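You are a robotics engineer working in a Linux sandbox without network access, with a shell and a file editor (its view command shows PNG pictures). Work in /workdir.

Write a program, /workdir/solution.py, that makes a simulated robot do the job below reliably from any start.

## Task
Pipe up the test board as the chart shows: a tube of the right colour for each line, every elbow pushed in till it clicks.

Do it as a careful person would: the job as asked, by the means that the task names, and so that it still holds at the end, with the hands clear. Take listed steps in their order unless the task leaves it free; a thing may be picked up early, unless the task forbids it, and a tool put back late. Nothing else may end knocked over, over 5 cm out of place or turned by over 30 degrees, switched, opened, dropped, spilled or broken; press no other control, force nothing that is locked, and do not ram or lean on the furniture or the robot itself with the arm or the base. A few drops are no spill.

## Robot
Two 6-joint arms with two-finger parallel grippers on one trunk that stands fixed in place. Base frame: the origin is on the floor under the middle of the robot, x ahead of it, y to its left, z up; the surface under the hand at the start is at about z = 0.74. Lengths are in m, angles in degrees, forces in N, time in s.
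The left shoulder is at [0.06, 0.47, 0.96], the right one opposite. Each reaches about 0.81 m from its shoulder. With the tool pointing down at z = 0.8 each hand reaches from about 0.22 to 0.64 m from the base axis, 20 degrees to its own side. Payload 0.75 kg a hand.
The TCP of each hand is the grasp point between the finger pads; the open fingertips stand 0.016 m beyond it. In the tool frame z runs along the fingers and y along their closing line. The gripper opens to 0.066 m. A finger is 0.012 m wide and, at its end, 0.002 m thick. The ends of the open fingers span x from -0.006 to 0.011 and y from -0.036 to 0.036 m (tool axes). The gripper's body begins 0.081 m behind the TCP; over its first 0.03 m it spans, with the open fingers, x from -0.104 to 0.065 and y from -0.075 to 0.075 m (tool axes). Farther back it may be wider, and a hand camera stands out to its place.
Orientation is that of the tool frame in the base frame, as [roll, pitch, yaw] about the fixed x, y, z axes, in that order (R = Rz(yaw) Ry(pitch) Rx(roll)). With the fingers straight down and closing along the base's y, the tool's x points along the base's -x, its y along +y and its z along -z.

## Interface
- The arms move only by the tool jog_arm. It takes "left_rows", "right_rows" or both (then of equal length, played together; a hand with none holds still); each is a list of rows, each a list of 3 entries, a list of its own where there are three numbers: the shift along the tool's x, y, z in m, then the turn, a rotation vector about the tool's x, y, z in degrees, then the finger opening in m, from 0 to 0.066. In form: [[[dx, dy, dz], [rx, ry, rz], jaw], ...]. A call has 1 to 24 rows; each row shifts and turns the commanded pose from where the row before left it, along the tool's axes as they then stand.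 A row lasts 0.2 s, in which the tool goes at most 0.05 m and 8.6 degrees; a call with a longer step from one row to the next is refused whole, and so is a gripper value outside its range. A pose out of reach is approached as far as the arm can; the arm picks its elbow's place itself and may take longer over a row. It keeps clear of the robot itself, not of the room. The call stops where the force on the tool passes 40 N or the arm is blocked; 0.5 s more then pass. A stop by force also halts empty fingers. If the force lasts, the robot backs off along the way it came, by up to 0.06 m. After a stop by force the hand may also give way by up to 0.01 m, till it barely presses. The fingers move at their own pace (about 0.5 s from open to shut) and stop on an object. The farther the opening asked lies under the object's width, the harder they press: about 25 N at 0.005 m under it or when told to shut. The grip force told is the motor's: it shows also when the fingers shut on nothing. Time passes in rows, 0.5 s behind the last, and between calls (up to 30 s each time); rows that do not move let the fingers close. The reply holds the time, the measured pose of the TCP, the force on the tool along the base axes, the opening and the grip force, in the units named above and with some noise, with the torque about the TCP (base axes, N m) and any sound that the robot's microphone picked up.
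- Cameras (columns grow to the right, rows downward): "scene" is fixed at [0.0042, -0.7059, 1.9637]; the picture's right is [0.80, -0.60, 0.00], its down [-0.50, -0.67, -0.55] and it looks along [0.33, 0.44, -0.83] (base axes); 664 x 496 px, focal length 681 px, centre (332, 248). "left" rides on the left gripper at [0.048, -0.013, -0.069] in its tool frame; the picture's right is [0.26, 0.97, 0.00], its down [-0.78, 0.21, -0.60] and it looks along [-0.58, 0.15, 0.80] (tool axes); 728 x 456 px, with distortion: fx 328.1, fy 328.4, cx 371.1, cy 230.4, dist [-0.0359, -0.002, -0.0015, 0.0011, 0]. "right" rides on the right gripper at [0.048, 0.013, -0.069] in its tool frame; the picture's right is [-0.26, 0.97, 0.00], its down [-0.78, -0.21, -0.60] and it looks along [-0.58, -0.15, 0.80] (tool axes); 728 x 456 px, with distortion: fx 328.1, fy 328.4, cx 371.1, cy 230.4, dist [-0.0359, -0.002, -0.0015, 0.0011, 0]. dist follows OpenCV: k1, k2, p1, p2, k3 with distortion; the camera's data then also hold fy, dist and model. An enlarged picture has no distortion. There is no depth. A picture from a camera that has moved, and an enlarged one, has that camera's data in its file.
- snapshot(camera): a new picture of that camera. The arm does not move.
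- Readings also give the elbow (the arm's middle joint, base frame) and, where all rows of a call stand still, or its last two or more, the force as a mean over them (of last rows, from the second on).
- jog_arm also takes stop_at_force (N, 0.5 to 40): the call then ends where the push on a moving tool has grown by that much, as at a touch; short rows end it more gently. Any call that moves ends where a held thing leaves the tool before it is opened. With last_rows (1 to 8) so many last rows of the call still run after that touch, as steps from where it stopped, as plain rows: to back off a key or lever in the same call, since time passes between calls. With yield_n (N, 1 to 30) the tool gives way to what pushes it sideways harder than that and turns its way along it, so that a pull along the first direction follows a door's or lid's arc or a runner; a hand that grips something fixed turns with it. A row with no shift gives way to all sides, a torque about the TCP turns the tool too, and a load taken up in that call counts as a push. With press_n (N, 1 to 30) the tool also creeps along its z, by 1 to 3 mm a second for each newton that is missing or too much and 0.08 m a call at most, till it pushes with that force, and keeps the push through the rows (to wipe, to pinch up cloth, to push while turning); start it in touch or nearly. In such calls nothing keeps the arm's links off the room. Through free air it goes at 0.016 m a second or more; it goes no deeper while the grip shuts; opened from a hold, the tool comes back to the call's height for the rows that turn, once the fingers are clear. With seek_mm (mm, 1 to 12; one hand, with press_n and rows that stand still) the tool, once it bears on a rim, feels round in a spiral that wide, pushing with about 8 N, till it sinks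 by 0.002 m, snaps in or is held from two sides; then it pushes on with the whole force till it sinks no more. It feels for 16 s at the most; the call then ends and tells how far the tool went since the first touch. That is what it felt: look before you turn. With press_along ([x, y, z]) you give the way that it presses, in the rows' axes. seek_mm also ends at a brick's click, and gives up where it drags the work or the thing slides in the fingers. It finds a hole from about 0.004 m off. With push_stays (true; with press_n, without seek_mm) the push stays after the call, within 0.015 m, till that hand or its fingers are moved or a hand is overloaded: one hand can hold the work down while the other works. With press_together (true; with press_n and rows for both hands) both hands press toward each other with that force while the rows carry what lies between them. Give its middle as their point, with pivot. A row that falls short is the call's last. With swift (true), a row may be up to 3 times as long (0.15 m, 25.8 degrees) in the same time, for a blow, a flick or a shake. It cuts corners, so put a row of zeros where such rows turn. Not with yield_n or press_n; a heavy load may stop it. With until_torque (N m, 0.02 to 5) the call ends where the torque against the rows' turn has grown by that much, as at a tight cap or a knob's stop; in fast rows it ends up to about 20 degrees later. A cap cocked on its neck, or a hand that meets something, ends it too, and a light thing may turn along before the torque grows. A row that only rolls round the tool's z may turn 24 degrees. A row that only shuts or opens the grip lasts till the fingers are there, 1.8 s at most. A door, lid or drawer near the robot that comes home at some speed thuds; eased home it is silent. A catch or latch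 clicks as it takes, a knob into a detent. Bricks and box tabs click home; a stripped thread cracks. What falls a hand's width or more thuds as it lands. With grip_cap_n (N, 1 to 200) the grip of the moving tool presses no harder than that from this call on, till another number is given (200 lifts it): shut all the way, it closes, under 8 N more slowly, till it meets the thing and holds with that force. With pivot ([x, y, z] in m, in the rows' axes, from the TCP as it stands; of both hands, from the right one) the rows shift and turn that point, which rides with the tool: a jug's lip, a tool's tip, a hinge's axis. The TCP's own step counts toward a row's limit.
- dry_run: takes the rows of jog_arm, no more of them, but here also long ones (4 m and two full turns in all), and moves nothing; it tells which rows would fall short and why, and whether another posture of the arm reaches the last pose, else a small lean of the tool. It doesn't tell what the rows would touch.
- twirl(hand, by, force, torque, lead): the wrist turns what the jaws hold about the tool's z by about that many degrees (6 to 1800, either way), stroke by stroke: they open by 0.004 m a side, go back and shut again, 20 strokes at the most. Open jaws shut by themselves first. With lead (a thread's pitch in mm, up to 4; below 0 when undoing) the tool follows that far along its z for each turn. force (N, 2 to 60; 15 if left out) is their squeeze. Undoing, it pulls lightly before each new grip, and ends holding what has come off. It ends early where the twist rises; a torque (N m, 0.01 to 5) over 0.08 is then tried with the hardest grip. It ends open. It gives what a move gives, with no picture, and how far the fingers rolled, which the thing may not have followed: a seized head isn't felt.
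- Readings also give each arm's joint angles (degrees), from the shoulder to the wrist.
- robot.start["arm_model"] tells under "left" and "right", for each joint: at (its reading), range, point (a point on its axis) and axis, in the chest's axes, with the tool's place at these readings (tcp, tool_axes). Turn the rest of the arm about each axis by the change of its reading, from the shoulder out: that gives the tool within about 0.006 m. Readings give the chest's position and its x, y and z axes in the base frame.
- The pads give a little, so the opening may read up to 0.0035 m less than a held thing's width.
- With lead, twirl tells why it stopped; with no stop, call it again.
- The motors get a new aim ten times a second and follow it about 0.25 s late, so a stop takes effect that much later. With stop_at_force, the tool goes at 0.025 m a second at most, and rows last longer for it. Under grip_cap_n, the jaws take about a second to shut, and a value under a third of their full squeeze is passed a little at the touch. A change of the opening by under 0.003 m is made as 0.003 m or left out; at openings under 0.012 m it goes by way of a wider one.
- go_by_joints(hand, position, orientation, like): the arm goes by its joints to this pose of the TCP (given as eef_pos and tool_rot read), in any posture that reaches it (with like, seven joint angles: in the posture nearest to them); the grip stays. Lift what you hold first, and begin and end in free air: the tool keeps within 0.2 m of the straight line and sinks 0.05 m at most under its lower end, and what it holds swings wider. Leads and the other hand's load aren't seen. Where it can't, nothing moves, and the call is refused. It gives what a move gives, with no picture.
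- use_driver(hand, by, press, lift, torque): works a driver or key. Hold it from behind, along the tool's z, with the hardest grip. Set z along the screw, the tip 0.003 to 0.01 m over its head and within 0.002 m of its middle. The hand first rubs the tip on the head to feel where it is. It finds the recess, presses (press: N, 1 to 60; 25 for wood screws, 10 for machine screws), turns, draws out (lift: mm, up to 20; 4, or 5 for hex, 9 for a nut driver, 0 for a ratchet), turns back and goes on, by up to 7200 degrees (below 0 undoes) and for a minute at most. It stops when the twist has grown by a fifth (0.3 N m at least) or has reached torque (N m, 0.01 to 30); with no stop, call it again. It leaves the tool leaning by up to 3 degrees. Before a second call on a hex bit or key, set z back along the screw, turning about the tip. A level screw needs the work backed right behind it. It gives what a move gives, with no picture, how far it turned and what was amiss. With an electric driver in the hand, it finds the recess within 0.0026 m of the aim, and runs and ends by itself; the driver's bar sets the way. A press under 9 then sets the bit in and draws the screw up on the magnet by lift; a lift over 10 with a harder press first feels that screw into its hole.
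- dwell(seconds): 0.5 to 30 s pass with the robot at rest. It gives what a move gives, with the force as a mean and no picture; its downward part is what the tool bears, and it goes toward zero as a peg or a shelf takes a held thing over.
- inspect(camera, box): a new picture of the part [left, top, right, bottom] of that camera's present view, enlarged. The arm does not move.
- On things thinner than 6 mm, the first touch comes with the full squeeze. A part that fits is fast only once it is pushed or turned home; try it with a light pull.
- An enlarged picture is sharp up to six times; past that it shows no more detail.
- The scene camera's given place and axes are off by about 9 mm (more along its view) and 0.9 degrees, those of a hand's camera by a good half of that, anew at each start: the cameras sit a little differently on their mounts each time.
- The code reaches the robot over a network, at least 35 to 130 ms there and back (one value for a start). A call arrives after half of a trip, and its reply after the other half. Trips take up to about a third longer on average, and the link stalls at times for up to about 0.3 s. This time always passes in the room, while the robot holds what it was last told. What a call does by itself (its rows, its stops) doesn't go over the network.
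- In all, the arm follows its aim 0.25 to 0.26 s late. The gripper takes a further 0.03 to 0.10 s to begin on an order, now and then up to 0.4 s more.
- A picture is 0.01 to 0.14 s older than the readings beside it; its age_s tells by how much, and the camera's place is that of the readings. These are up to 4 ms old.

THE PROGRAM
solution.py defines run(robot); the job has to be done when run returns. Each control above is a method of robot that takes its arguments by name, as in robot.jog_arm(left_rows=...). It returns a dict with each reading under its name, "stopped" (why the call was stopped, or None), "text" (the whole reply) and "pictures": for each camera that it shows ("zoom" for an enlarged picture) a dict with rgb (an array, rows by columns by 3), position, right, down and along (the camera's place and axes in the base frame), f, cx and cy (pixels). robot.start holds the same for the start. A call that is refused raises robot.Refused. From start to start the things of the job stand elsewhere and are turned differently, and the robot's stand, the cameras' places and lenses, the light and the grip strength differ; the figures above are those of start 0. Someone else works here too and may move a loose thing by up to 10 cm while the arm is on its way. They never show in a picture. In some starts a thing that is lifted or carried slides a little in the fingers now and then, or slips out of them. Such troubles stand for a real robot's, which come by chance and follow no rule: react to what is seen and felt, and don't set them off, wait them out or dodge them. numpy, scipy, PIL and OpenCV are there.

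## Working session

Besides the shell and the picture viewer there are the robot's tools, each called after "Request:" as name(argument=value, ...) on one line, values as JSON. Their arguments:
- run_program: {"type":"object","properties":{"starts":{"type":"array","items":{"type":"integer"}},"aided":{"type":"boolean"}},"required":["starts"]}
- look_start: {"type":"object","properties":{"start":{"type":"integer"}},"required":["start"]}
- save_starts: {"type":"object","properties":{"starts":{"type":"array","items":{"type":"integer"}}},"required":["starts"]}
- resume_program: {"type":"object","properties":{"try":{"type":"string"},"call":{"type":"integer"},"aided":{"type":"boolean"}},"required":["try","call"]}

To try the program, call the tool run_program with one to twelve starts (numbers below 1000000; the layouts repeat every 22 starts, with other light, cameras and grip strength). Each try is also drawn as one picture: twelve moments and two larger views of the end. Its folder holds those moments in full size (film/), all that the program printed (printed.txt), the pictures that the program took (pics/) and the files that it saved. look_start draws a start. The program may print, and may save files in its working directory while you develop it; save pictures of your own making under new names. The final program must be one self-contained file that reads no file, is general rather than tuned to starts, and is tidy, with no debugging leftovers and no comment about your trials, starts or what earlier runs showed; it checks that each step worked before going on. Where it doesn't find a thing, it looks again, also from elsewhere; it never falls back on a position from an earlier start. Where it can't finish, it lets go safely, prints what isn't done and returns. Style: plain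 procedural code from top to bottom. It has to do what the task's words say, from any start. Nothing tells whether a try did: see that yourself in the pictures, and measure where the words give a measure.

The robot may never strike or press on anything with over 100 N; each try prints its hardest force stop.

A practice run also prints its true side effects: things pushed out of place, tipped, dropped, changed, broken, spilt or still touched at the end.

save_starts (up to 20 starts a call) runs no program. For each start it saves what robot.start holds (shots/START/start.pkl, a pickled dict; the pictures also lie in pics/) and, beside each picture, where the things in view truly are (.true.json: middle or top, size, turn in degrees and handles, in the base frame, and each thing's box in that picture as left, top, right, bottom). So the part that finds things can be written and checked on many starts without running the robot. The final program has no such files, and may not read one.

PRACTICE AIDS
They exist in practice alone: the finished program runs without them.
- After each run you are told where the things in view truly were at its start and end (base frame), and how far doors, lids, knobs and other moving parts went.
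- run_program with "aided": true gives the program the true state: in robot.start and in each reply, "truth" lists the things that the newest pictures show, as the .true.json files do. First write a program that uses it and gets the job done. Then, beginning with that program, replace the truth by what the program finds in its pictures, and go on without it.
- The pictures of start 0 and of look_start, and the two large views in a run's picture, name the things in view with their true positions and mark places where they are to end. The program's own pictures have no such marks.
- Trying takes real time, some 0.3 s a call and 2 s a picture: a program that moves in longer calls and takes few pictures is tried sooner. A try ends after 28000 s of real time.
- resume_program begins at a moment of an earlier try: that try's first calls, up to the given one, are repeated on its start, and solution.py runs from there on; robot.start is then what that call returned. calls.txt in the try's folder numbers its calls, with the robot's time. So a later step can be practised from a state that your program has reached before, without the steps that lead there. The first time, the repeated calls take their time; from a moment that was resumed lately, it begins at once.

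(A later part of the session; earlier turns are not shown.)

```bash
cd /workdir; cat src/d_board.py src/e_elbow.py
```

```text
# ---------------------------------------------------------------- the board, and calibration on it

# The ports' mouths in the board's frame: x to the right, y away from the robot.
PORTS = {name: np.array([x, y, 0]) / 1000 for name, (x, y) in {
    "1": (-109, 48), "2": (-109, -10), "3": (-109, -68), "G": (-49, 70), "C": (105, 74),
    "X": (-49, 0), "A": (-16, 0), "B": (17, 0), "P": (50, 0), "UP": (105, -6),
    "IN": (-49, -78), "OUT": (-13, -78), "AUX": (25, -78), "DOWN": (105, -66)}.items()}
PORT_POINTS = np.array(list(PORTS.values()))


def find_rings(view, plane, half_x, half_y, least_brass, step=0.0007):
    """Middles of the rings on a plane: concentric edges, inside a rim that is so much more yellow."""
    xs, ys = np.arange(-half_x, half_x, step), np.arange(-half_y, half_y, step)
    image = cv2.GaussianBlur(flatten(view, plane, xs, ys).astype(np.float32), (0, 0), 0.6)
    dx, dy = cv2.Sobel(image, -1, 1, 0) / 8, cv2.Sobel(image, -1, 0, 1) / 8
    ones = np.ones(3, np.float32)
    xx, yy, xy = (dx * dx) @ ones, (dy * dy) @ ones, (dx * dy) @ ones
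    power = xx + yy + 0.5 * cv2.GaussianBlur(xx + yy, (0, 0), 0.002 / step) + 6
    reach = int(0.009 / step)
    y, x = np.mgrid[-reach:reach + 1, -reach:reach + 1] * step * 1000
    radius, bearing = np.hypot(x, y), np.arctan2(y, x)
    weight = ((radius > 2.3) & (radius < 7.5)) / np.maximum(radius, 1)
    weight /= weight.sum()
    score = (cv2.filter2D((xx - yy) / power, -1, weight * np.cos(2 * bearing))
             + cv2.filter2D(2 * xy / power, -1, weight * np.sin(2 * bearing)))
    yellow = image @ np.float32([0.5, 0.5, -1]) / (image @ ones / 3 + 30)
    rim, core = (radius > 6.8) & (radius < 8.3), radius < 5.8
    brass = cv2.filter2D(yellow, -1, rim / rim.sum() - core / core.sum())
    peak = (score == cv2.dilate(score, np.ones((reach, reach)))) & (score > 0.28) & (brass > least_brass)
    i, j = np.nonzero(peak[1:-1, 1:-1])
    i, j = i + 1, j + 1
    across = (score[i, j + 1] - score[i, j - 1]) / (4 * score[i, j] - 2 * score[i, j + 1] - 2 * score[i, j - 1] + 1e-9)
    along = (score[i + 1, j] - score[i - 1, j]) / (4 * score[i, j] - 2 * score[i + 1, j] - 2 * score[i - 1, j] + 1e-9)
    return np.column_stack([xs[j] + across * step, ys[i] + along * step, np.zeros(len(i))])


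def match_ports(rings, max_shift, max_turn):
    """The best way to lay the ports over the rings: port numbers and ring numbers."""
    best, pairs = 0, ([], [])
    for angle in np.arange(-max_turn, max_turn + 1, 2) * DEG:
        for scale in (0.92, 0.96, 1, 1.04, 1.08):
            ports = scale * PORT_POINTS @ turn(2, angle).T
            shifts = (rings[:, None] - ports).reshape(-1, 3)
            shifts = shifts[length(shifts) < max_shift]
            if len(shifts):
                gaps = length((ports + shifts[:, None])[:, :, None] - rings)
                score = np.maximum(0, 1 - (gaps.min(axis=2) / 0.007) ** 2).sum(axis=1)
                if score.max() > best:
                    best, gaps = score.max(), gaps[score.argmax()]
                    found = np.nonzero(gaps.min(axis=1) < 0.007)[0]
                    pairs = found, gaps[found].argmin(axis=1)
    return pairs


def sight_ports(view, max_shift, max_turn):
    """Which ports a view shows and at which pixels; None if too few can be told."""
    rings = find_rings(view, world.board, 0.125 + max_shift, 0.1 + max_shift, 0.04)
    ports, found = match_ports(rings, max_shift, max_turn)
    if len(ports) < 6:
        return None
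    lens = Record(focal=view.focal, centre=view.centre, dist=view.dist)
    return Record(hand=view.hand, read=view.read, lens=lens, ports=ports,
                  pixels=project(view, place(world.board, rings[found])))


def fit_calibration(sightings):
    """Fit the board's pose, the joints' zero errors and the cameras' seats to all sightings."""
    arm_spread = [1 * DEG, 0.6 * DEG, 0.8 * DEG, 2.5 * DEG, 2 * DEG, 2.5 * DEG] + [0.4 * DEG] * 3 + [0.005] * 3
    spread_of = np.array([0.3, 0.1, 0.1, 0.0007] + 2 * arm_spread)

    def unpack(x):
        board = frame(turn(2, x[..., 0] - np.pi / 2), x[..., 1:4] + [0.46, -0.03, TABLE_Z + PORT_HEIGHT])
        return board, {hand: (x[..., at:at + 6], nominal_mount(hand) @ nudge(x[..., at + 6:at + 12]))
                       for hand, at in zip(HANDS, (4, 16))}

    def errors(x):
        board, arms = unpack(x)
        return np.concatenate([
            project(seen.lens, place(board, PORT_POINTS[seen.ports]),
                    forward(seen.hand, seen.read + arms[seen.hand][0]) @ arms[seen.hand][1]) - seen.pixels
            for seen in sightings], axis=1)

    x = world.calibration
    for slack in (30, 10, 3, 1.5, 1, 1, 1):
        error = errors(x + np.vstack([np.zeros(28), 1e-6 * np.eye(28)]))
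        weight = np.repeat(1 / (1 + (length(error[0]) / slack) ** 2), 2) / 0.5 ** 2
        slope = (error[1:] - error[0]).reshape(28, -1) / 1e-6
        x = x - np.linalg.solve((slope * weight) @ slope.T + np.diag(spread_of ** -2),
                                (slope * weight) @ error[0].ravel() + x / spread_of ** 2)
    world.calibration = x
    world.board, arms = unpack(x)
    for hand in HANDS:
        world.offset[hand], world.mount[hand] = arms[hand]
    return np.median(length(errors(x[None])))


def aim_camera(hand, point, distance, tilt, heading, roll, ahead=0.3, aside=0):
    """Tool pose(s) from which the hand's camera sees `point` ahead of the fingertips."""
    pose = tool_pose(np.zeros(3), tilt, heading, roll)
    camera = pose @ world.mount[hand]
    sight = unit(camera[..., :3, 2] - ahead * camera[..., :3, 1] + aside * camera[..., :3, 0])
    return shifted(pose, point - np.asarray(distance)[..., None] * sight - camera[..., :3, 3])


def outward(hand, point):
    """The heading from a hand's shoulder to a point."""
    return np.arctan2(*(point - world.shoulder[hand])[1::-1])


def calibration_postures(hand, count):
    """Postures that look at the board and differ as much as they can in the wrist."""
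    draw = np.random.default_rng(0).uniform
    middle = world.board[:3, 3]
    poses = aim_camera(hand, middle, draw(0.24, 0.36, 1500), draw(0, 55, 1500) * DEG,
                       outward(hand, middle) + draw(-100, 100, 1500) * DEG, draw(-np.pi, np.pi, 1500))
    q, margin = solve_joints(hand, poses)
    sight = unit(middle - (poses @ world.mount[hand])[:, :3, 3])
    q = q[(margin > 10 * DEG) & (sight[:, 2] < -0.72) & (poses[:, 2, 3] > 0.93) & (poses[:, 0, 3] < middle[0] + 0.03)]
    chosen = [q[np.argmin(length(q[:, 3:] - [0, 70 * DEG, 0]))]]
    while len(chosen) < count:
        gaps = length((q[:, None] - chosen) * [2, 2, 2, 1.3, 1.3, 0.6]).min(axis=1)
        chosen.append(q[gaps.argmax()])
    return sorted(chosen, key=lambda angles: angles[5])


def calibrate():
    """Find the board and learn from its ports how far the arms' readings are off."""
    sightings = []
    for hand in HANDS:
        park(OTHER[hand])
        for dx, dy in ((0, 0), (0, 0.07), (0, -0.07), (-0.06, 0), (0.06, 0)):
            middle = world.board[:3, 3] + [dx, dy, 0]
            travel(hand, aim_camera(hand, middle, 0.33, 42 * DEG, outward(hand, middle), SIDE[hand] * 150 * DEG))
            seen = sight_ports(snapshot(hand), 0.14, 26)
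            if seen and len(seen.ports) >= 8:
                break
        else:
            raise Setback("the board was not found")
        sightings.append(seen)
        fit_calibration(sightings)
        postures = calibration_postures(hand, 9)
        for number, q in enumerate(postures if joints(hand)[5] < 0 else postures[::-1]):
            travel(hand, forward(hand, q))
            seen = sight_ports(snapshot(hand), 0.04 if number < 4 else 0.02, 8)
            if seen:
                sightings.append(seen)
                error = fit_calibration(sightings)
        if sum(seen.hand == hand for seen in sightings) < 6 or error > 1:
            raise Setback("the arms could not be calibrated on the board")



# ---------------------------------------------------------------- seeing elbows

# A pixel's tint is its greenness and its yellowness. For each colour, the straight borders in that
# plane: weights of the two and an offset, scaled to give about 1 on the pure colour.
COLOURS = {"red": [(-4.6, 0, -0.15)], "yellow": [(5.2, 2.3, -0.62), (-7, 7, -0.3)],
           "green": [(3.4, 0, -0.33), (5, -5, 0.5)], "blue": [(0, -2.6, 0)]}
# An elbow's frame has z along the stem and x along the arm. Its parts: axis, from, to, radius.
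PLASTIC = [(2, -0.0057, 0.0166, 0.0065), (2, -0.007, 0.017, 0.0053), (0, 0, 0.0165, 0.0055)]
STEEL = [(2, 0.017, 0.0292, 0.003), (2, 0.029, 0.030, 0.0024), (0, 0.0165, 0.019, 0.0048)]
COLOURED = [(2, -0.0063, 0.0165, 0.0062), (0, 0, 0.0163, 0.0053), (0, 0.019, 0.026, 0.002)]
STEM_TIP = np.array([0, 0, 0.030])
BULK = np.array([0.0032, 0, 0.004])  # the middle of its plastic


def softened(view):
    return cv2.GaussianBlur(view.rgb.astype(np.float32), (0, 0), 0.7)


def colour_strength(view, colour):
    red, green, blue = cv2.split(softened(view))
    bright = np.maximum(np.maximum(np.maximum(red, green), blue) + 20, 80)
    greenness, yellowness = (green - 0.59 * red - 0.41 * blue) / bright, (0.5 * (red + green) - blue) / bright
    return np.min([a * greenness + b * yellowness + c for a, b, c in COLOURS[colour]], axis=0)


def stands_out(strength, least):
    """Where a colour is strong, up to the middle of its blurred edges."""
    window = np.ones((7, 7))
    return strength > np.clip((cv2.dilate(strength, window) + cv2.erode(strength, window)) / 2, least, 0.7)


def has_colour(view, colour):
    return stands_out(colour_strength(view, colour), 0.48)


def depth_in(mask):
    """For each pixel, how far it lies inside a mask; negative outside."""
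    mask = cv2.morphologyEx(mask.astype(np.uint8), cv2.MORPH_CLOSE, np.ones((3, 3)))
    return cv2.distanceTransform(mask, cv2.DIST_L2, 5) - cv2.distanceTransform(1 - mask, cv2.DIST_L2, 5)


def sample(image, pixels):
    spots = np.float32(pixels).reshape(-1, 2)
    rows = len(spots) // 1000 + 1
    spots = np.resize(spots, (rows, 1000, 2))
    values = cv2.remap(image, spots, None, cv2.INTER_LINEAR, borderMode=cv2.BORDER_REPLICATE)
    return values.reshape(rows * 1000, -1)[:pixels.size // 2].reshape(pixels.shape[:-1] + image.shape[2:])


def pixel_size(view, points):
    return place(inverse(view.pose), points)[..., 2] / view.focal[0]


def ray_gaps(view, elbows, directions, parts):
    """By how much each ray of a view misses the parts of the elbow(s); negative if it hits."""
    eye = np.float32(place(inverse(elbows), view.pose[:3, 3]))[..., None]
    ray = np.float32(np.swapaxes(elbows[..., :3, :3], -1, -2)) @ np.float32(directions.T)
    gaps = []
    for axis, low, high, radius in parts:
        (o, p, q), (a, b, c) = ([v[..., (axis + k) % 3, :] for k in range(3)] for v in (eye, ray))
        across = np.sqrt(b * b + c * c) + 1e-6
        side = np.abs(p * c - q * b) / across
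        end = (np.abs(o - a * (p * b + q * c) / across ** 2 - (low + high) / 2) - (high - low) / 2) * across
        squash = np.abs(a) + 0.02
        cap = np.maximum(end, 0) / squash
        rim = np.sqrt(cap * cap + side * side) + 1e-9
        gaps.append(np.maximum((rim - radius) * rim / np.sqrt((cap / squash) ** 2 + side * side + 1e-18),
                               np.minimum(end - squash * radius, 0) - np.maximum(rim - radius, 0)))
    return np.min(gaps, axis=0)


def improve(poses, errors, slack, stiffness, expected=None):
    """One robust Gauss-Newton step for each pose; `stiffness` damps it, and ties it to a pose expected."""
    probes = np.vstack([np.zeros(6), np.diag([0.01] * 3 + [0.0001] * 3)])
    error = errors(poses[:, None] @ nudge(probes))
    slope = (error[:, 1:] - error[:, :1]) / probes[1:].sum(axis=1)[:, None]
    weighted = slope / (1 + (error[:, :1] / slack) ** 2)
    away = inverse(poses if expected is None else expected) @ poses
    away, stiffness = np.hstack([rotvec(away[:, :3, :3]), away[:, :3, 3]]), np.repeat(stiffness, 3)
    step = np.linalg.solve(weighted @ np.swapaxes(slope, 1, 2) + np.diag(stiffness),
                           -weighted @ error[:, 0, :, None] - (stiffness * away)[..., None])[..., 0]
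    cost = np.log1p((error[:, 0] / slack) ** 2).sum(axis=1) + away ** 2 @ stiffness / slack ** 2
    return poses @ nudge(step), cost


def match_elbow(views, colour, guesses, expected=None, stiffness=(8, 1e5)):
    """Of many guesses at an elbow's pose, the one that grows into the best match with the pictures."""
    middle = place(guesses, BULK).mean(axis=0)
    disc = np.mgrid[-0.024:0.024:0.0018, -0.024:0.024:0.0018].reshape(2, -1).T
    disc = disc[length(disc) < 0.024]
    patches = []
    for view in views:
        scale = pixel_size(view, middle)
        pixels = project(view, middle) + disc / scale
        pixels = pixels[in_picture(view, pixels)]
        eye, directions = view.pose[:3, 3], rays(view, pixels)
        gaps = -scale * sample(depth_in(has_colour(view, colour)), pixels)
        weight = np.where(sample(softened(view), pixels).max(axis=-1) > 64, 1, 0.3 * (expected is None))
        weight[is_hidden(eye, eye + length(middle - eye) * directions, view.fingers)] = 0
        patches.append((view, directions, gaps, np.where(gaps < 0, 1, weight)))

    for blur, keep in zip([0.003] * 4 + [0.002] * 2 + [0.0012] * 3, (96, 48, 24, 16, 12, 8, 6, 4, 1)):
        def errors(poses):
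            return np.concatenate([
                weight * (np.tanh(ray_gaps(view, poses, directions, COLOURED) / blur) - np.tanh(gaps / blur))
                for view, directions, gaps, weight in patches], axis=-1)
        guesses, cost = improve(guesses, errors, 1.0, stiffness, expected)
        guesses = guesses[np.argsort(cost)[:keep]]
    return guesses[0]


def skin(parts):
    """Points all over the parts' round faces."""
    angle = np.arange(0, 360, 10) * DEG
    return np.concatenate([np.roll(np.column_stack([np.full(36, at), radius * np.cos(angle), radius * np.sin(angle)]), axis, axis=1)
                           for axis, low, high, radius in parts for at in np.linspace(low, high, int((high - low) / 0.001) + 1)])


def find_edges(view, elbow, colour, reach):
    """Rays through the picture's edges near the outline of an elbow, and the share of it that shows."""
    points = np.vstack([skin(PLASTIC), skin(STEEL)])
    pixels = project(view, place(elbow, points))
    gap, right, down = (ray_gaps(view, elbow, rays(view, pixels + step), PLASTIC + STEEL) for step in ((0, 0), (1, 0), (0, 1)))
    outer = (gap > -0.00004) & in_picture(view, pixels, 2)
    outer[outer] = ~is_hidden(view.pose[:3, 3], place(elbow, points[outer]), view.fingers)
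    plastic = (np.arange(len(points)) < len(skin(PLASTIC)))[outer]
    normals = unit(np.column_stack([right - gap, down - gap])[outer]) / pixel_size(view, elbow[:3, 3])
    offsets = np.linspace(-reach, reach, 25)

    def profile(image, shift):
        return sample(image, pixels[outer][:, None] + (offsets + shift)[:, None] * normals[:, None])

    image, mask = cv2.GaussianBlur(view.rgb.astype(np.float32), (0, 0), 0.8), np.float32(has_colour(view, colour))
    contrast = length(profile(image, 0.0002) - profile(image, -0.0002))
    inside = np.maximum(profile(mask, -0.001), profile(mask, -0.002))
    contrast *= np.where(plastic[:, None], inside * (1 - profile(mask, 0.0005)), 1 - inside)
    best = (contrast * np.exp(-0.5 * (offsets / reach) ** 2)).argmax(axis=1)
    found = (contrast.max(axis=1) > 12) & (best > 0) & (best < 24)
    return rays(view, (pixels[outer] + offsets[best, None] * normals)[found]), found.mean() if len(found) else 0


def sharpen_elbow(views, colour, elbow, expected=None):
    """An elbow's pose fitted to the edges in the pictures, and the share of its outline that fits."""
    for reach in (0.002, 0.0015, 0.001, 0.0007):
        edges = [find_edges(view, elbow, colour, reach) for view in views]

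        def errors(poses):
            return np.concatenate([ray_gaps(view, poses, directions, PLASTIC + STEEL)
                                   for view, (directions, _) in zip(views, edges)], axis=-1)
        for _ in range(3):
            elbow = improve(elbow[None], errors, reach / 4, (1e-5, 0.05), expected)[0][0]
    return elbow, np.mean([share for _, share in edges]) * np.mean(np.abs(errors(elbow)) < 0.0004)


def any_way_round(middle):
    """Guesses at the pose of an elbow of which only the place is known."""
    rot = Rotation.random(200, random_state=0).as_matrix()
    return frame(rot, middle - rot @ BULK)
```

```bash
cd /workdir; cat src/f_table.py src/f_z_chart.py src/h_pick.py
```

```text
# ---------------------------------------------------------------- finding the tubes on the table

def side_of_table(hand, step):
    """Points all over the part of the table that a hand picks from."""
    return lattice(np.array([0.48, -0.02 - 0.28 * SIDE[hand], TABLE_Z]), (0.27, 0.25, 0), step)[:, :, 0]


def unhidden(view):
    """The pixels of a hand's picture that its own open fingers leave free."""
    mask = np.ones(view.rgb.shape[:2], np.uint8)
    balls = hand_balls(view.hand, JAW_OPEN)[:FINGER_BALLS]
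    middles = place(view.pose @ inverse(world.mount[view.hand]), balls[:, :3])
    for pixel, radius in zip(project(view, middles), (balls[:, 3] + 0.003) / pixel_size(view, middles)):
        cv2.circle(mask, pixel.astype(int).tolist(), int(radius), 0, -1)
    return mask


def look_over(hand, points, count, distance=0.34, facing=UP):
    """Pictures that between them show each point of a surface from several directions."""
    draw, lens = world.dice.uniform, world.lens[hand]
    aims = points[world.dice.integers(len(points), size=2000)]
    poses = aim_camera(hand, aims, distance * draw(0.9, 1.15, 2000), draw(0, 55 + 50 * (1 - facing[2]), 2000) * DEG,
                       outward(hand, points.mean(axis=0)) + draw(-90, 90, 2000) * DEG, draw(-np.pi, np.pi, 2000), 0.4)
    q, margin = solve_joints(hand, poses)
    q = q[(margin > 8 * DEG) & (poses[:, 2, 3] > 0.92)][:500]
    q = q[gaps_at({hand: q}) > 0.03]
    cameras = camera_at(hand, q)
    pixels, sights = project(lens, points, cameras), points - cameras[:, None, :3, 3]
    worth = (in_picture(lens, pixels, 8) * sample(unhidden(lens), pixels)
             * np.clip(2 + 5 * (-unit(sights) @ facing - 0.9), 0, 1) * np.clip(3.5 - 2 * length(sights) / distance, 0, 1))
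    seen, novelty, chosen = np.zeros(len(points)), np.ones(worth.shape), []
    for _ in range(count):
        n = np.argmax((worth * novelty) @ 0.55 ** seen)
        seen += worth[n] * novelty[n]
        novelty = np.minimum(novelty, 1 - worth[n] * np.maximum(0, 1 - angle_between(sights, sights[n]) / (25 * DEG)))
        chosen.append(q[n])
    views = []
    set_jaw(hand, JAW_OPEN)
    while chosen:
        if go({hand: chosen.pop(int(np.argmin(length(np.array(chosen) - joints(hand)))))}):
            views.append(snapshot(hand))
    return views


def evidence(views, maps, points, prior=0.7):
    """The mean, over the views that show each point, of what their maps hold there."""
    total, count = 0, 0
    for view, image in zip(views, maps):
        pixels = project(view, points)
        values = sample(image, pixels) * in_picture(view, pixels)[..., None]
        total, count = total + values[..., 1:], count + values[..., :1]
    return total / (count + prior), count[..., 0]


def stack_maps(view, layers):
    """Maps for `evidence`: where the picture counts, and the layers there."""
    return np.float32(np.dstack([np.ones(view.rgb.shape[:2])] + layers) * unhidden(view)[..., None])


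def colour_maps(views, colour):
    """For each view, how much each pixel looks like the middle of a tube, and of an elbow."""
    maps = []
    for view in views:
        pixels = np.dstack(np.meshgrid(*[np.linspace(0, size - 1, 16) for size in view.rgb.shape[1::-1]]))
        sights = rays(view, pixels)
        scale = (view.pose[2, 3] - TABLE_Z) / np.maximum(-sights[:, 2], 0.3) * (sights @ view.pose[:3, 2]) / view.focal[0]
        strength = colour_strength(view, colour)
        strength -= np.maximum(cv2.morphologyEx(strength, cv2.MORPH_OPEN, np.ones((41, 41))), -0.1)
        depth = depth_in(stands_out(strength, 0.3)) * cv2.resize(scale.reshape(16, 16), view.rgb.shape[1::-1])
        maps.append(stack_maps(view, [cv2.GaussianBlur(np.clip((depth + 0.003) / 0.005, 0, 1), (0, 0), 0.7),
                                      np.clip((depth - 0.0028) / 0.003, 0, 1) * (depth < 0.012)]))
    return maps


def find_elbows(views, maps, ground):
    """Middles of the coloured lumps that the views show over the points `ground`."""
    near = np.any([(evidence(views, maps, ground + [0, 0, z])[0][..., 1] > 0.15) for z in (0.008, 0.02, 0.032)], axis=0)
    points = (ground[near][:, None] + lattice(0.022 * UP, (0.001, 0.001, 0.018), 0.002).reshape(-1, 3)).reshape(-1, 3)
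    elbows, maps = [], [image.copy() for image in maps]
    while len(points):
        score = evidence(views, maps, points)[0][:, 1]
        if score.max() < 0.3:
            break
        gaps = length(points - points[score.argmax()])
        elbows.append(np.average(points, axis=0, weights=(gaps < 0.01) * np.maximum(score - 0.6 * score.max(), 0)))
        for view, image in zip(views, maps):
            cv2.circle(image, project(view, elbows[-1]).astype(int).tolist(),
                       int(0.016 / max(pixel_size(view, elbows[-1]), 1e-4)), (0.5, 0, 0), -1)
        points = points[score > 0.25]
    return np.array(elbows).reshape(-1, 3)


STEP, STUB = 0.005, 0.02


def first_in_cell(states, size):
    """Which of the states are the first in their cell of a grid."""
    return np.sort(np.unique(np.floor(states / size) @ 331.0 ** np.arange(states.shape[1]), return_index=True)[1])


def trace(views, maps, start, ends):
    """For each of `ends`, the best line of the tube's colour to it from `start`, with its score."""
    heads = unit(lattice(0, (4, 4, 4), 1).reshape(-1, 3) + 0.01)
    lines, scores = (start + STUB * heads)[:, None], np.zeros(len(heads))
    bends = np.array([[0, 0]] + [[bend * np.cos(a), bend * np.sin(a)] for bend, count in ((0.16, 6), (0.4, 8), (0.8, 8), (1.5, 8))
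                                 for a in np.arange(count) * 2 * np.pi / count])
    best = [(-np.inf, None)] * len(ends)
    for count in range(1, 50):
        aside = unit(np.cross(heads, UP + 0.001))
        onward = unit(heads[:, None] + bends @ np.stack([aside, np.cross(aside, heads)], axis=1))
        points = lines[:, -1:] + STEP * onward
        again = (length(points[:, :, None] - lines[:, None, :-3]) < 0.004).any(axis=2)
        total = (scores[:, None] + evidence(views, maps, points)[0] @ [1, -0.5] - 0.7 - 0.3 * length(bends) ** 1.3 - 0.7 * again
                 - 300 * np.maximum(0, TABLE_Z - points[..., 2])).ravel()
        order, states = np.argsort(-total), np.concatenate([points, 0.005 * onward], axis=2).reshape(-1, 6)
        order = order[first_in_cell(states[order], 0.0028)]
        leaders = first_in_cell(states[order], 0.008)[:90]
        order = order[np.union1d(leaders, np.arange(min(50, len(order))))]
        lines = np.concatenate([lines[order // len(bends)], points.reshape(-1, 1, 3)[order]], axis=1)
        heads, scores = onward.reshape(-1, 3)[order], total[order]
        for n, end in enumerate(ends):
            arrived = (scores - 300 * np.maximum(0, length(lines[:, -1] + STUB * heads - end) - 0.007)
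                       - 120 * np.abs(STUB + count * STEP + length(lines[:, -1] - end) - TUBE_LENGTH))
            if arrived.max() > best[n][0]:
                best[n] = arrived.max(), np.vstack([start, lines[arrived.argmax()], end])
    return best


def find_tubes(views, ground):
    """The loose tubes that the views show: colour, and middle line from elbow to elbow."""
    tubes = []
    for colour in COLOURS:
        maps = colour_maps(views, colour)
        elbows = find_elbows(views, maps, ground)
        found = [(score, a, b, line) for a in range(len(elbows))
                 for b, (score, line) in enumerate(trace(views, maps, elbows[a], elbows)) if a != b and score > -14]
        used, taken = set(), np.zeros((1, 3))
        for score, a, b, line in sorted(found, key=lambda entry: -entry[0]):
            if not used & {a, b} and np.mean(length(line[:, None] - taken).min(axis=1) < 0.005) < 0.4:
                used, taken = used | {a, b}, np.vstack([taken, line])
                tubes.append(Record(colour=colour, line=line, score=score))
    return tubes


# ---------------------------------------------------------------- reading the chart

CHART_POINTS = 1.17 * PORT_POINTS  # the chart is an enlarged plan of the board


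def chart_pose(spots):
    """The plane of a chart that stands at x, y from the board and is turned by z."""
    foot = frame(turn(2, spots[..., 2]), spots * [1, 1, 0] - PORT_HEIGHT * UP)
    return world.board @ foot @ frame(turn(0, 60 * DEG)) @ frame(origin=(0, 0.161, 0))


def find_chart(views, spot):
    """Where the chart stands, and the share of its circles that the views show there."""
    plane, maps = chart_pose(spot) @ np.diag([1.4, 1.4, 1.4, 1]), []
    for view in views:
        blank = np.ones(view.rgb.shape[:2], np.uint8)
        pixels = project(view, place(plane, find_rings(view, plane, 0.25, 0.14, -1)))
        blank[tuple(pixels[in_picture(view, pixels)].round().astype(int).T[::-1])] = 0
        maps.append(cv2.distanceTransform(blank, cv2.DIST_L2, 5))
    for half, step, blur in (((0.18, 0.09, 0.12), 0.008, 9), ((0.012,) * 3, 0.002, 4)):
        spots = spot + lattice(0, half, step).reshape(-1, 3) * [1, 1, 4]
        near = [stack_maps(view, [np.exp(-(image / blur) ** 2)]) for view, image in zip(views, maps)]
        score = evidence(views, near, place(chart_pose(spots), CHART_POINTS), 0.3)[0].mean(axis=(1, 2))
        spot = spots[score.argmax()]
    return spot, score.max()


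def line_costs(toll, cells):
    """For each two cells of a grid, the least toll of a line with few corners that joins them."""
    steps = [step for step in itertools.product((-1, 0, 1), repeat=2) if any(step)]
    cost = np.full((len(steps), len(cells)) + toll.shape, 1e4, np.float32)
    cost[:, np.arange(len(cells)), cells[:, 0], cells[:, 1]] = 0
    for _ in range(sum(toll.shape)):
        turned = cost.min(axis=0) + 3
        for n, step in enumerate(steps):
            onward = np.roll(np.minimum(cost[n], turned), step, axis=(1, 2)) + np.float32(np.hypot(*step) * toll)
            cost[n] = np.minimum(cost[n], onward)
    return cost.min(axis=0)[:, cells[:, 0], cells[:, 1]]


def read_lines(views, chart):
    """The lines of the chart: colour and the two ports of each."""
    grid, lines = lattice(0, (0.16, 0.12, 0), 0.002)[:, :, 0], []
    gaps = length(grid - CHART_POINTS[:, None, None])
    maps = [stack_maps(view, [np.clip(colour_strength(view, colour) / 0.4, 0, 1) for colour in COLOURS]) for view in views]
    paints = np.clip(2 * evidence(views, maps, place(chart, grid), 0.1)[0] - 0.4, 0, 1)
    leaving = np.array([paints[(gap > 0.008) & (gap < 0.013)].sum(axis=0) for gap in gaps])
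    for number, colour in enumerate(COLOURS):
        ends = np.nonzero((leaving.argmax(axis=1) == number) & (leaving.max(axis=1) > 0.6))[0]
        if 0 < len(ends) <= 8 and len(ends) % 2 == 0:
            toll = 0.01 + (gaps[ends].min(axis=0) > 0.009) * (3 - paints[..., number] - 2 * paints.max(axis=2))
            costs = line_costs(toll, np.array([np.unravel_index(gaps[n].argmin(), toll.shape) for n in ends]))
            pairings = np.array(list(itertools.permutations(range(len(ends))))).reshape(-1, len(ends) // 2, 2)
            total = costs[pairings[..., 0], pairings[..., 1]].sum(axis=1)
            note(colour, np.unique(total.round(1))[:3], np.sort(leaving)[:, -1].min(), np.sort(leaving)[:, -2].max())
            lines += [Record(colour=colour, ports=[list(PORTS)[ends[n]] for n in pair]) for pair in pairings[total.argmin()]]
    return lines


def read_chart():
    """Find the chart and read it, from more sides if it does not show every port on one line."""
    spot = np.array([0, 0.2, 0])
    for hand in 2 * HANDS[::-1]:
        park(OTHER[hand])
        chart = chart_pose(spot)
        views = look_over(hand, place(chart, lattice(0, (0.22, 0.12, 0), 0.04).reshape(-1, 3)), 5, 0.38, chart[:3, 2])
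        found, share = find_chart(views, spot)
        if share > 0.5:
            spot, lines = found, read_lines(views, chart_pose(found))
            if sorted(port for line in lines for port in line.ports) == sorted(PORTS):
                world.chart = chart_pose(spot), (-0.21, -0.17, -0.3), (0.225, 0.15, 0)
                return lines
    raise Setback("the chart could not be read")


# ---------------------------------------------------------------- picking a tube up

PICK_JAW = 0.022


def survey(hand):
    """Find the loose tubes on a hand's side: where they were last, or else all over it."""
    park(OTHER[hand])
    aims, ground = (side_of_table(hand, step).reshape(-1, 3) for step in (0.03, 0.004))
    known = world.tubes[hand]
    if known:
        lines = np.vstack([tube.line[::3] for tube in known])
        aims = aims[length(aims[:, None, :2] - lines[:, :2]).min(axis=1) < 0.05]
    views = look_over(hand, aims, 7 if known else 10)
    world.tubes[hand] = find_tubes(views, ground[room_distance(ground + 0.025 * UP) > 0.003])
    world.last_survey = hand
    note("tubes", hand, *[f"{tube.colour}:{tube.score:.0f}" for tube in world.tubes[hand]])
    if known and len(world.tubes[hand]) < len(known):
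        world.tubes[hand] = []
        survey(hand)


def tube_balls(tubes):
    """Balls that fill tubes and their elbows."""
    middles = np.vstack([tube.line for tube in tubes])
    return middles, np.concatenate([np.r_[0.014, np.full(len(tube.line) - 2, 0.0025), 0.014] for tube in tubes])


def burden(tube, tubes):
    """How many of the other tubes lie on this one."""
    own, count = tube_balls([tube]), 0
    for other in tubes:
        middles, radii = tube_balls([other])
        offsets = middles - own[0][:, None]
        over = length(offsets[..., :2]) < np.maximum(radii, own[1][:, None]) + 0.002
        count += other is not tube and bool(np.any(over & (offsets[..., 2] > 0.0005)))
    return count


def finger_costs(hand, poses, jaws, others):
    """How much the balls `others` are in the way of a hand that comes down to poses and closes."""
    gaps = []
    for back, jaw in [(0.04, jaws[0]), (0.02, jaws[0])] + [(0, jaw) for jaw in jaws]:
        gaps.append(ball_gaps(hand_at(hand, backed_off(poses, back), jaw), others))
    return 400 * np.maximum(0, 0.004 - np.min(gaps, axis=0))


def tube_grasp(hand, tube, tubes):
    """The best way to pinch a tube near one of its elbows."""
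    line = tube.line.copy()
    line[2:-2] = (line[1:-3] + 2 * line[2:-2] + line[3:-1]) / 4
    choices = []
    for path in (line, line[::-1]):
        for n in range(4, 22):
            along = unit(path[n + 1] - path[n - 1])
            across = unit(np.cross(along, UP))
            pitch, lean, flip = (v.ravel() * DEG for v in np.meshgrid(np.arange(-45, 46, 15), np.arange(-30, 31, 15), [0, 180]))
            rot = np.column_stack([along, across, np.cross(along, across)]) @ turn(0, lean) @ turn(1, pitch) @ turn(2, flip)
            poses = frame(rot, path[n] - (TIP - 0.007) * rot[..., 2])
            balls = hand_balls(hand, PICK_JAW)
            sunk = np.maximum(0, TABLE_Z - (place(poses, balls[:, :3])[..., 2] - balls[:, 3]).min(axis=1))
            poses = backed_off(poses, sunk / np.maximum(-rot[:, 2, 2], 0.3))
            cost = (abs(STUB + (n - 1) * STEP - 0.05) / 0.03 + 300 * max(0, 0.04 - length(path[n] - path[0]))
                    + 1.5 * angle_between(path[n + 2] - path[n], path[n] - path[n - 2]) + 1.5 * pitch ** 2 + lean ** 2
                    + 2 * (1 + rot[:, 2, 2]) + 0.3 * (flip > 0) + 150 * sunk + 1500 * np.maximum(0, sunk - 0.006)
                    + posture_cost(hand, poses)[1] + posture_cost(hand, shifted(poses, 0.05 * UP))[1])
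            middles, radii = tube_balls(tubes)
            foreign = (length(middles - path[n]) > 0.02) | (length(middles[:, None] - path[n - 3:n + 6]).min(axis=1) > 0.002)
            for k in np.argsort(cost)[:4]:
                if np.isfinite(cost[k]):
                    gap = room_gaps(arm_balls(hand, solve_joints(hand, shifted(poses[k], 0.01 * UP))[0], PICK_JAW))
                    total = (cost[k] + 600 * max(0, 0.006 - gap) + world.dice.uniform(0, 0.1 + world.mishaps)
                             + finger_costs(hand, poses[k], (PICK_JAW, 0.012, 0.004), (middles[foreign], radii[foreign])))
                    choices.append(Record(cost=total, pose=poses[k], path=path, at=n, low=sunk[k] > 0.003))
    return min(choices, key=lambda choice: choice.cost, default=Record(cost=np.inf))


def tube_offset(hand, colour, grasp):
    """How far to the side of the fingers' middle the hand's camera sees the tube; None if it is gone."""
    view = close_up(hand, grasp.path[grasp.at], 0.04)
    if view is None:
        return 0
    shifts = np.arange(-0.008, 0.0081, 0.0005)
    points = grasp.path[grasp.at - 2:grasp.at + 3] + shifts[:, None, None] * grasp.pose[:3, 1]
    depth = np.minimum(thickness([view], colour, points)[0], 0.002).mean(axis=1)
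    note("offset", shifts[depth.argmax()], depth.max(), image=view.rgb[..., ::-1])
    return shifts[depth.argmax()] if depth.max() > -0.001 else None


def come_down(hand, pose):
    """Go down to a pose, or till the fingertips rest lightly on what is under them."""
    free = world.reply[hand + "_ft_force"][2]
    for _ in range(2):
        glide(hand, pose, stride=0.006)
        push = world.reply[hand + "_ft_force"][2] - free
        if push > 12:
            glide(hand, shifted(tool(hand), 0.0003 * UP), stride=0.006)
        if push > 6 or tool(hand)[2, 3] < pose[2, 3] + 0.002:
            break


def pick(hand, tube, grasp):
    """Pinch a tube, and peel it off the table till it hangs from the hand."""
    set_jaw(hand, PICK_JAW)
    travel(hand, backed_off(grasp.pose, 0.06))
    glide(hand, backed_off(grasp.pose, 0.025), stride=0.02)
    offset = tube_offset(hand, tube.colour, grasp)
    if offset is None:
        glide(hand, backed_off(grasp.pose, 0.06))
        raise Setback("the tube is no longer where it was")
    pose = shifted(grasp.pose, offset * grasp.pose[:3, 1])
    settle(hand, backed_off(pose, 0.015), 0.002, 2)
    come_down(hand, shifted(pose, -0.002 * grasp.low * UP))
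    note("down", place(inverse(pose), tool(hand)[:3, 3]), grasp.low, grasp.cost)
    set_jaw(hand, 0)
    spot = place(inverse(tool(hand)), grasp.path[grasp.at]) * [1, 0, 1]
    if not 0.001 < opening(hand) < 0.0045:
        let_go(hand)
        raise Setback("the fingers missed the tube")
    along = unit(tool(hand)[:3, :3].T @ (grasp.path[grasp.at + 1] - grasp.path[grasp.at - 1]))
    grip = Record(kind="tube", outlet=spot + 0.02 * along, stub=place(inverse(tool(hand)), grasp.path[0]))
    glide(hand, shifted(tool(hand), 0.05 * UP), stride=0.015)
    draw, far = world.dice.uniform, grasp.path[-1]
    spots = draw([0.3, -0.3, 0], [0.6, 0.3, 0], (3000, 3)) + [0, -0.2 * SIDE[hand], TABLE_Z + 0.33]
    poses = tool_pose(spots, draw(0, 70, 3000) * DEG, outward(hand, far) + draw(-1, 1, 3000), draw(-np.pi, np.pi, 3000))
    lower = posture_cost(hand, shifted(poses, -0.14 * UP))[1]
    costs = 25 * length((spots - far)[:, :2]) + lower + (poses[:, :3, :3] @ along)[:, 2]
    top = go_to_first(((n, {hand: solve_joints(hand, shifted(poses[n], -0.14 * UP))[0]})
                       for n, _ in best_postures({hand: poses}, costs)), "lift the tube", stride=0.025)
    glide(hand, poses[top], stride=0.02)
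    world.grip[hand], world.hanging = grip, (STEP * grasp.at - TUBE_LENGTH + 0.015) * UP
    check_grips()


def present(hand):
    """Hold the tube over the board, with its short end toward the other hand."""
    draw, stub = world.dice.uniform, world.grip[hand].stub
    spots = meeting_points(3000)
    poses = tool_pose(spots, draw(20, 100, 3000) * DEG, outward(hand, spots.mean(axis=0)) + draw(-1, 1, 3000), draw(-np.pi, np.pi, 3000))
    poses = shifted(poses, spots - place(poses, stub))
    wanted = unit(world.shoulder[OTHER[hand]] - spots.mean(axis=0) + 0.3 * UP)
    costs = 2 * angle_between(poses[:, :3, :3] @ stub - poses[:, :3, 2] * TIP, wanted) ** 2 + restlessness(3000)
    go_to_first(best_postures({hand: poses}, costs), "show the tube", stride=0.025)
    return place(tool(hand), stub)
```

```bash
cd /workdir; cat src/g_take.py
```

```text
# ---------------------------------------------------------------- taking an elbow in the air

WIDTH = {"body": 0.013, "stem": 0.006, "tube": 0.004}
GRIPPED = {"body": np.zeros(3), "stem": np.array([0, 0, 0.028])}  # where the fingers close, in an elbow's frame
CORE = np.array([(0, 0, z) for z in (-4, 5, 13, 19, 24, 29)] + [(9, 0, 0), (16, 0, 0)]) / 1000
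AROUND = np.vstack([np.zeros(3), np.eye(3), -np.eye(3)])


def pause(seconds):
    take_readings(world.robot.dwell(seconds=seconds))


def body_grasps(leans):
    """Tool poses, in an elbow's frame, that hold its body and leave the stem on the camera's side."""
    rot = turn(1, leans) @ turn(2, np.where(leans > 0, np.pi, 0))
    return frame(rot, -0.007 * rot[..., 2])


def stem_grasps():
    """Tool poses, in an elbow's frame, that hold its stem, and how much less good each one is."""
    slants, bearings, rolls = (v.ravel() * DEG for v in np.meshgrid([20, 40, 60, 75], np.arange(0, 360, 30), [180, 0]))
    rot = turn(2, bearings) @ turn(1, np.pi + slants) @ turn(2, rolls)
    return (frame(rot, GRIPPED["stem"] - (0.013 - 0.003 * np.sin(slants))[:, None] * rot[..., 2]),
            np.abs(slants - 40 * DEG) + (slants > 70 * DEG) + 0.6 * (rolls == 0) + 3 * np.maximum(0, -rot[:, 0, 2]))


def backed_off(pose, distance):
    return shifted(pose, -np.asarray(distance)[..., None] * pose[..., :3, 2])


def hand_at(hand, poses, jaw):
    balls = hand_balls(hand, jaw)
    return place(poses, balls[:, :3]), balls[:, 3]


def clash_costs(taker, poses, jaw):
    """How close the hand, at these poses and on its way in, comes to the other hand as it is now."""
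    other = hand_at(OTHER[taker], tool(OTHER[taker]), opening(OTHER[taker]))
    near, far = (ball_gaps(hand_at(taker, backed_off(poses, back), jaw), other) for back in (0, 0.05))
    bodies = ball_gaps(*[[part[..., FINGER_BALLS:, :], radii[FINGER_BALLS:]] for part, radii in (hand_at(taker, poses, jaw), other)])
    return np.where((near > 0.0025) & (np.minimum(far, bodies) > 0.012), 150 * np.maximum(0, 0.008 - near), np.inf)


def view_postures(hand, points, distance, eyes_before=(), dip=15, fixed={}):
    """Postures from which a camera sees points, about `dip` degrees below it and from a new side."""
    draw, grip, middle = world.dice.uniform, world.grip[hand], points.mean(axis=0)
    poses = aim_camera(hand, middle, distance * draw(0.85, 1.15, 5000), draw(10, 105, 5000) * DEG,
                       outward(hand, middle) + draw(-100, 100, 5000) * DEG, draw(-np.pi, np.pi, 5000),
                       draw(0.25, 0.45, (5000, 1)), draw(-0.65, 0.65, (5000, 1)) if grip else 0)
    poses = poses[np.isfinite(posture_cost(hand, poses)[1])]
    eyes = (poses @ world.mount[hand])[:, :3, 3]
    own = hand_balls(hand, opening(hand))[:FINGER_BALLS]
    if grip:
        own = np.vstack([own, np.column_stack([place(grip.elbow, CORE), np.full(len(CORE), 0.007)])])
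    other = arm_balls(OTHER[hand], fixed.get(OTHER[hand], joints(OTHER[hand])))
    hidden = is_hidden(eyes, points, (place(poses, own[:, :3]), own[:, 3] + 0.002)) | is_hidden(eyes, points, other)
    costs = 3 * (np.arcsin(unit(eyes - middle)[:, 2]) - dip * DEG) ** 2 + 4 * hidden.mean(axis=1)
    for eye_before in eyes_before:
        costs += 3 * np.maximum(0, np.abs(unit(middle - eyes) @ unit(middle - eye_before)) - 0.65)
    return best_postures({hand: poses}, costs + restlessness(len(costs)), 0.025, fixed)


def look_at(hand, points, distance, eyes_before=(), dip=15):
    go_to_first(view_postures(hand, points, distance, eyes_before, dip), "look at the elbow")


def restlessness(count):
    """Chance costs that grow with each mishap, so that a step is not tried the same way again."""
    return world.dice.uniform(0, 0.05 + min(world.mishaps, 3), count)


def eye(hand):
    return camera_at(hand, joints(hand))[:3, 3]


def thickness(views, colour, points):
    """For each view, how deep the points lie within what has that colour."""
    depths = []
    for view in views:
        pixels = project(view, points)
        depth = sample(depth_in(has_colour(view, colour)), pixels) * pixel_size(view, points)
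        depths.append(np.where(in_picture(view, pixels), depth, -0.01))
    return np.array(depths)


def lattice(middle, half, step):
    return middle + np.stack(np.meshgrid(*[np.arange(-h, h + step / 2, step) for h in half], indexing="ij"), axis=-1)


def find_bulk(views, colour, points):
    """The middle of the elbow that the views show among the points, if they do show one."""
    depths = thickness(views, colour, points)
    score = np.sort(np.minimum(depths, 0.016 - depths), axis=0)[max(0, len(views) - 3)]
    if score.max() < 0.0035:
        return None
    return points[(score > 0.003) & (length(points - points[score.argmax()]) < 0.018)].mean(axis=0)


def wait_till_still(hand, colour, point):
    """Wait till a hanging elbow has stopped swinging."""
    for _ in range(6):
        views = []
        for _ in range(3):
            views.append(close_up(hand, point, 0.06) or snapshot(hand))
            time.sleep(0.15)
        scale = pixel_size(views[0], point)
        depths = [depth_in(has_colour(view, colour)) * scale for view in views]
        thick = (depths[0] > 0.002) & (depths[0] < 0.007)
        swing = max(np.percentile(np.abs(depth - depths[0])[thick], 85) for depth in depths[1:]) if thick.any() else 0
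        note("swing", swing)
        if swing < 0.001:
            return
        pause(np.clip(swing * 2000, 3, 15))


def find_hanging(hand, colour, middle, reach):
    """The pose of an elbow that hangs within `reach` of `middle`, and points of the tube near it."""
    points = lattice(middle, (reach,) * 3, 0.003).reshape(-1, 3)
    views, details, spot = [], [], None
    for count in range(7):
        aims, distance = (middle + 0.6 * reach * AROUND, 0.27) if spot is None else (spot + 0.02 * AROUND, 0.18)
        look_at(hand, aims, distance, [view.pose[:3, 3] for view in views[-2:]])
        if not views:
            wait_till_still(hand, colour, middle)
        views.append(snapshot(hand))
        spot = find_bulk(views[-4:], colour, points) if count else None
        details.append(spot is not None and close_up(hand, spot, 0.04) or views[-1])
        if spot is not None and count > 1:
            elbow, share = sharpen_elbow(details[-3:], colour, match_elbow(details[-3:], colour, any_way_round(spot)))
            note("hanging", 0, share, elbow[:3, 3], "stem", elbow[:3, 2], "arm", elbow[:3, 0], views=details[-3:], elbow=elbow)
            if share > 0.76 - 0.04 * count:
                around = lattice(spot + [0, 0, 0.02], (0.06, 0.06, 0.07), 0.0025).reshape(-1, 3)
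                around = around[length(around - place(elbow, BULK)) > 0.022]
                return elbow, around[thickness(views[-3:], colour, around).min(axis=0) > 0]
    note("LOST", views=views, elbow=frame(origin=middle))
    raise Setback("the hanging elbow was not found")


def arrange(taker, shown, elbows, show_costs, grasps, grasp_costs, jaw, upward=3):
    """Choose among poses of the holding hand, each with the elbow's pose, and among grasps for the other."""
    holder = OTHER[taker]
    held, held_cost = posture_cost(holder, shown)
    held_cost = show_costs + np.where(show_costs < 0, 0, held_cost + 0.15 * length(held - joints(holder)))
    usable = np.nonzero(np.isfinite(held_cost))[0]
    usable = usable[(load_slack({holder: held[usable]}, [holder]) > -lenience()) | (show_costs[usable] < 0)]
    poses = elbows[usable, None] @ grasps
    (at, at_cost), (before, before_cost) = posture_cost(taker, poses), posture_cost(taker, backed_off(poses, 0.05))
    cost = grasp_costs + restlessness(len(grasps)) + at_cost + before_cost + upward * np.maximum(0, poses[..., 2, 2]) + held_cost[usable, None]
    order = np.argsort(cost, axis=None)[:min(np.isfinite(cost).sum(), 3000)]
    for first in range(0, len(order), 100):
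        m, g = np.unravel_index(order[first:first + 100], cost.shape)
        near, far = ({holder: held[usable[m]], taker: q[m, g]} for q in (at, before))
        bodies = [(middles[:, FINGER_BALLS:], radii[FINGER_BALLS:]) for middles, radii in (arm_balls(hand, near[hand]) for hand in HANDS)]
        free = ((gaps_at(near, {taker: jaw}) > 0.0025) & (gaps_at(far, {taker: jaw}) > 0.012) & (ball_gaps(*bodies) > 0.012)
                & (np.minimum(*[room_gaps(balls) for balls in bodies]) > 0.04) & (load_slack(far, [taker]) > -lenience()))
        if free.any():
            n = free.argmax()
            note("arranged", usable[m[n]], g[n], cost[m[n], g[n]], "taker z", poses[m[n], g[n], :3, 2], "holder z", shown[usable[m[n]], :3, 2])
            return usable[m[n]], grasps[g[n]]
    raise Setback("no way to take the elbow was found")


def meeting_points(count, low=False):
    """Places over the board where both hands can work on an elbow; low ones for a hanging end."""
    if world.anchor is not None:
        return world.anchor + world.dice.uniform([-0.13, -0.13, 0.07], [0.06, 0.13, 0.18], (count, 3))
    return world.dice.uniform([0.34, -0.09, 1.07], [0.47, 0.09, 1.17], (count, 3)) - 0.18 * low * UP


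def tube_costs(hand, grasps, jaw, seen, source):
    """How much the tube is in each grasp's way, given points on it and where it comes from, in the elbow's frame."""
    seen, chord = seen[::len(seen) // 150 + 1], np.linspace(0, source, 16)
    chord = chord[length(chord) > 0.07]
    tube = np.vstack([seen, chord, source]), np.concatenate([np.zeros(len(seen)), np.full(len(chord), 0.02), [0]])
    gaps = np.min([ball_gaps(hand_at(hand, backed_off(grasps, back), jaw), tube) for back in (0, 0.015, 0.03, 0.05)], axis=0)
    return 300 * np.maximum(0, 0.007 - gaps)


def refit(views, expected):
    """The pose of an elbow that is about as expected, and the share of its outline that fits."""
    views = [view for view in views if view]
    if not views:
        return expected, 0
    fit = sharpen_elbow(views, world.colour, expected, expected)
    if fit[1] < 0.8:
        guesses = expected @ nudge(world.dice.normal(0, [0.15] * 3 + [0.003] * 3, (30, 6)))
        match = match_elbow(views, world.colour, guesses, expected, (60, 3e5))
        fit = max(fit, sharpen_elbow(views, world.colour, match, expected), key=lambda fit: fit[1])
    note("refit", fit[1], "shift", (inverse(expected) @ fit[0])[:3, 3] * 1000, "turn", rotvec(expected[:3, :3].T @ fit[0][:3, :3]) / DEG, views=views, elbow=fit[0])
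    return fit


def squared_up(kind, elbow):
    """An elbow's pose in the tool's frame once the closing fingers have turned and centred it."""
    closing = np.eye(3)[1]
    across = elbow[:3, 1] * np.sign(elbow[1, 1]) if kind == "body" else unit(closing - elbow[1, 2] * elbow[:3, 2])
    rot = Rotation.from_rotvec(unit(np.cross(across, closing)) * angle_between(across, closing)).as_matrix() @ elbow[:3, :3]
    return frame(rot, place(elbow, GRIPPED[kind]) * [1, 0, 1] - rot @ GRIPPED[kind])


def held_elbow(hand):
    return tool(hand) @ world.grip[hand].elbow


def hold(hand, kind, elbow):
    world.grip[hand] = Record(kind=kind, elbow=elbow, outlet=place(elbow, OUTLET))


def check_grips():
    for hand in HANDS:
        if world.grip[hand] and opening(hand) < WIDTH[world.grip[hand].kind] - 0.0032:
            world.grip[hand] = None
            raise Setback(f"the tube slipped out of the {hand} hand")


def views_of_held(holder):
    return [close_up(hand, place(held_elbow(holder), [0, 0, 0.012]), 0.03) for hand in HANDS]


def see_held(holder, views):
    """Measure anew how the elbow sits in a hand."""
    check_grips()
    grip = world.grip[holder]
    elbow, share = refit(views, tool(holder) @ squared_up(grip.kind, grip.elbow))
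    if share < 0.3:
        raise Setback("the elbow is not in the fingers as it should be")
    hold(holder, grip.kind, inverse(tool(holder)) @ elbow)


def close_on(taker, elbow, grasp, kind):
    """Go in from where the hand waits, look once more, and close on the elbow."""
    waiting, spot = tool(taker), place(elbow, GRIPPED[kind])
    glide(taker, backed_off(elbow @ grasp, 0.013), stride=0.015)
    seen, share = refit([close_up(taker, place(elbow, [0, 0, 0.012]), 0.035)], elbow)
    shift, sight = place(seen, GRIPPED[kind]) - spot, unit(spot - eye(taker))
    note("last", share, "along", shift @ sight * 1000, "across", length(np.cross(shift, sight)) * 1000, kind)
    shift -= 0.6 * sight * (shift @ sight)
    if share < 0.4 or length(shift) > 0.008:
        glide(taker, waiting, stride=0.015)
        raise Setback("the elbow is not where it was")
    elbow = shifted(elbow, shift)
    glide(taker, elbow @ grasp, stride=0.008)
    note("settled", settle(taker, elbow @ grasp, 0.0013, 3))
    expected = squared_up(kind, inverse(tool(taker)) @ elbow)
    set_jaw(taker, 0)
    note("opening", opening(taker))
    if not -0.0028 < opening(taker) - WIDTH[kind] < 0.0012:
        let_go(taker)
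        raise Setback("the fingers missed the elbow")
    hold(taker, kind, expected)


def let_go(hand, back=0.05):
    """Open a hand and draw it back along its fingers."""
    set_jaw(hand, min(opening(hand) + 0.014, JAW_OPEN))
    world.grip[hand] = None
    for distance in (back, 0.6 * back, 0.3 * back):
        path = straight(hand, backed_off(tool(hand), distance))
        if path is not None:
            return follow({hand: path}, stride=0.02)


def take_free_end(taker, kind, grasps, costs, middle, reach):
    """Take an elbow that hangs, or sticks out, from the other hand within `reach` of `middle`."""
    holder, jaw = OTHER[taker], WIDTH[kind] + 0.022
    hangs = world.grip[holder].kind != "tube"
    for _ in range(5):
        check_grips()
        elbow, tube = find_hanging(taker, world.colour, middle, reach)
        now = tool(holder)
        if hangs:
            world.hanging = elbow[:3, 3] - outlet(holder, joints(holder))
        in_way = tube_costs(taker, grasps, jaw, place(inverse(elbow), tube), place(inverse(elbow), outlet(holder, joints(holder))))
        in_way += clash_costs(taker, elbow @ grasps, jaw)
        swivel, lean = turn(2, world.dice.uniform(-np.pi, np.pi, 2000)), world.dice.normal(0, [0.4, 0.4, 0], (2000, 3))
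        spots = meeting_points(2000, hangs)
        swivel[0], lean[0], spots[0] = np.eye(3), 0, elbow[:3, 3]
        turned = swivel @ Rotation.from_rotvec(lean).as_matrix()
        carried = swivel if hangs else turned
        shown = frame(turned @ now[:3, :3], spots - carried @ (elbow[:3, 3] - now[:3, 3]))
        elbows = frame(carried @ elbow[:3, :3], spots)
        choice, grasp = arrange(taker, shown, elbows, np.append(-1.5, length(lean[1:])), grasps, costs + in_way, jaw,
                                0.5 if hangs else 3)
        if choice == 0:
            set_jaw(taker, jaw)
            travel(taker, backed_off(elbow @ grasp, 0.05))
            return close_on(taker, elbow, grasp, kind)
        make_room(taker)
        travel(holder, shown[choice], stride=0.02)
        middle, reach = place(elbows[choice], BULK), 0.06
    raise Setback("the elbow does not hang as needed")


def take_over(taker, kind, grasps, costs):
    """Take the elbow out of the other hand."""
    holder, jaw = OTHER[taker], WIDTH[kind] + 0.018
    set_jaw(taker, jaw)
    look_at(taker, place(held_elbow(holder), CORE), 0.17, [eye(holder)])
    see_held(holder, views_of_held(holder))
    elbows = frame(Rotation.random(6000, random_state=world.dice).as_matrix(), meeting_points(6000))
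    shown = elbows @ inverse(world.grip[holder].elbow)
    toward = -UP if world.anchor is None else unit(world.anchor - elbows[:, :3, 3])
    costs = costs + clash_costs(taker, held_elbow(holder) @ grasps, jaw)
    choice, grasp = arrange(taker, shown, elbows, 1 - np.sum(elbows[:, :3, 0] * toward, axis=1), grasps, costs, jaw)
    waiting = backed_off(elbows[choice] @ grasp, 0.05)
    if not go({holder: solve_joints(holder, shown[choice])[0], taker: solve_joints(taker, waiting)[0]}, stride=0.03):
        make_room(taker)
        travel(holder, shown[choice], stride=0.03)
        travel(taker, waiting)
    see_held(holder, views_of_held(holder))
    close_on(taker, held_elbow(holder), grasp, kind)
    let_go(holder)
```

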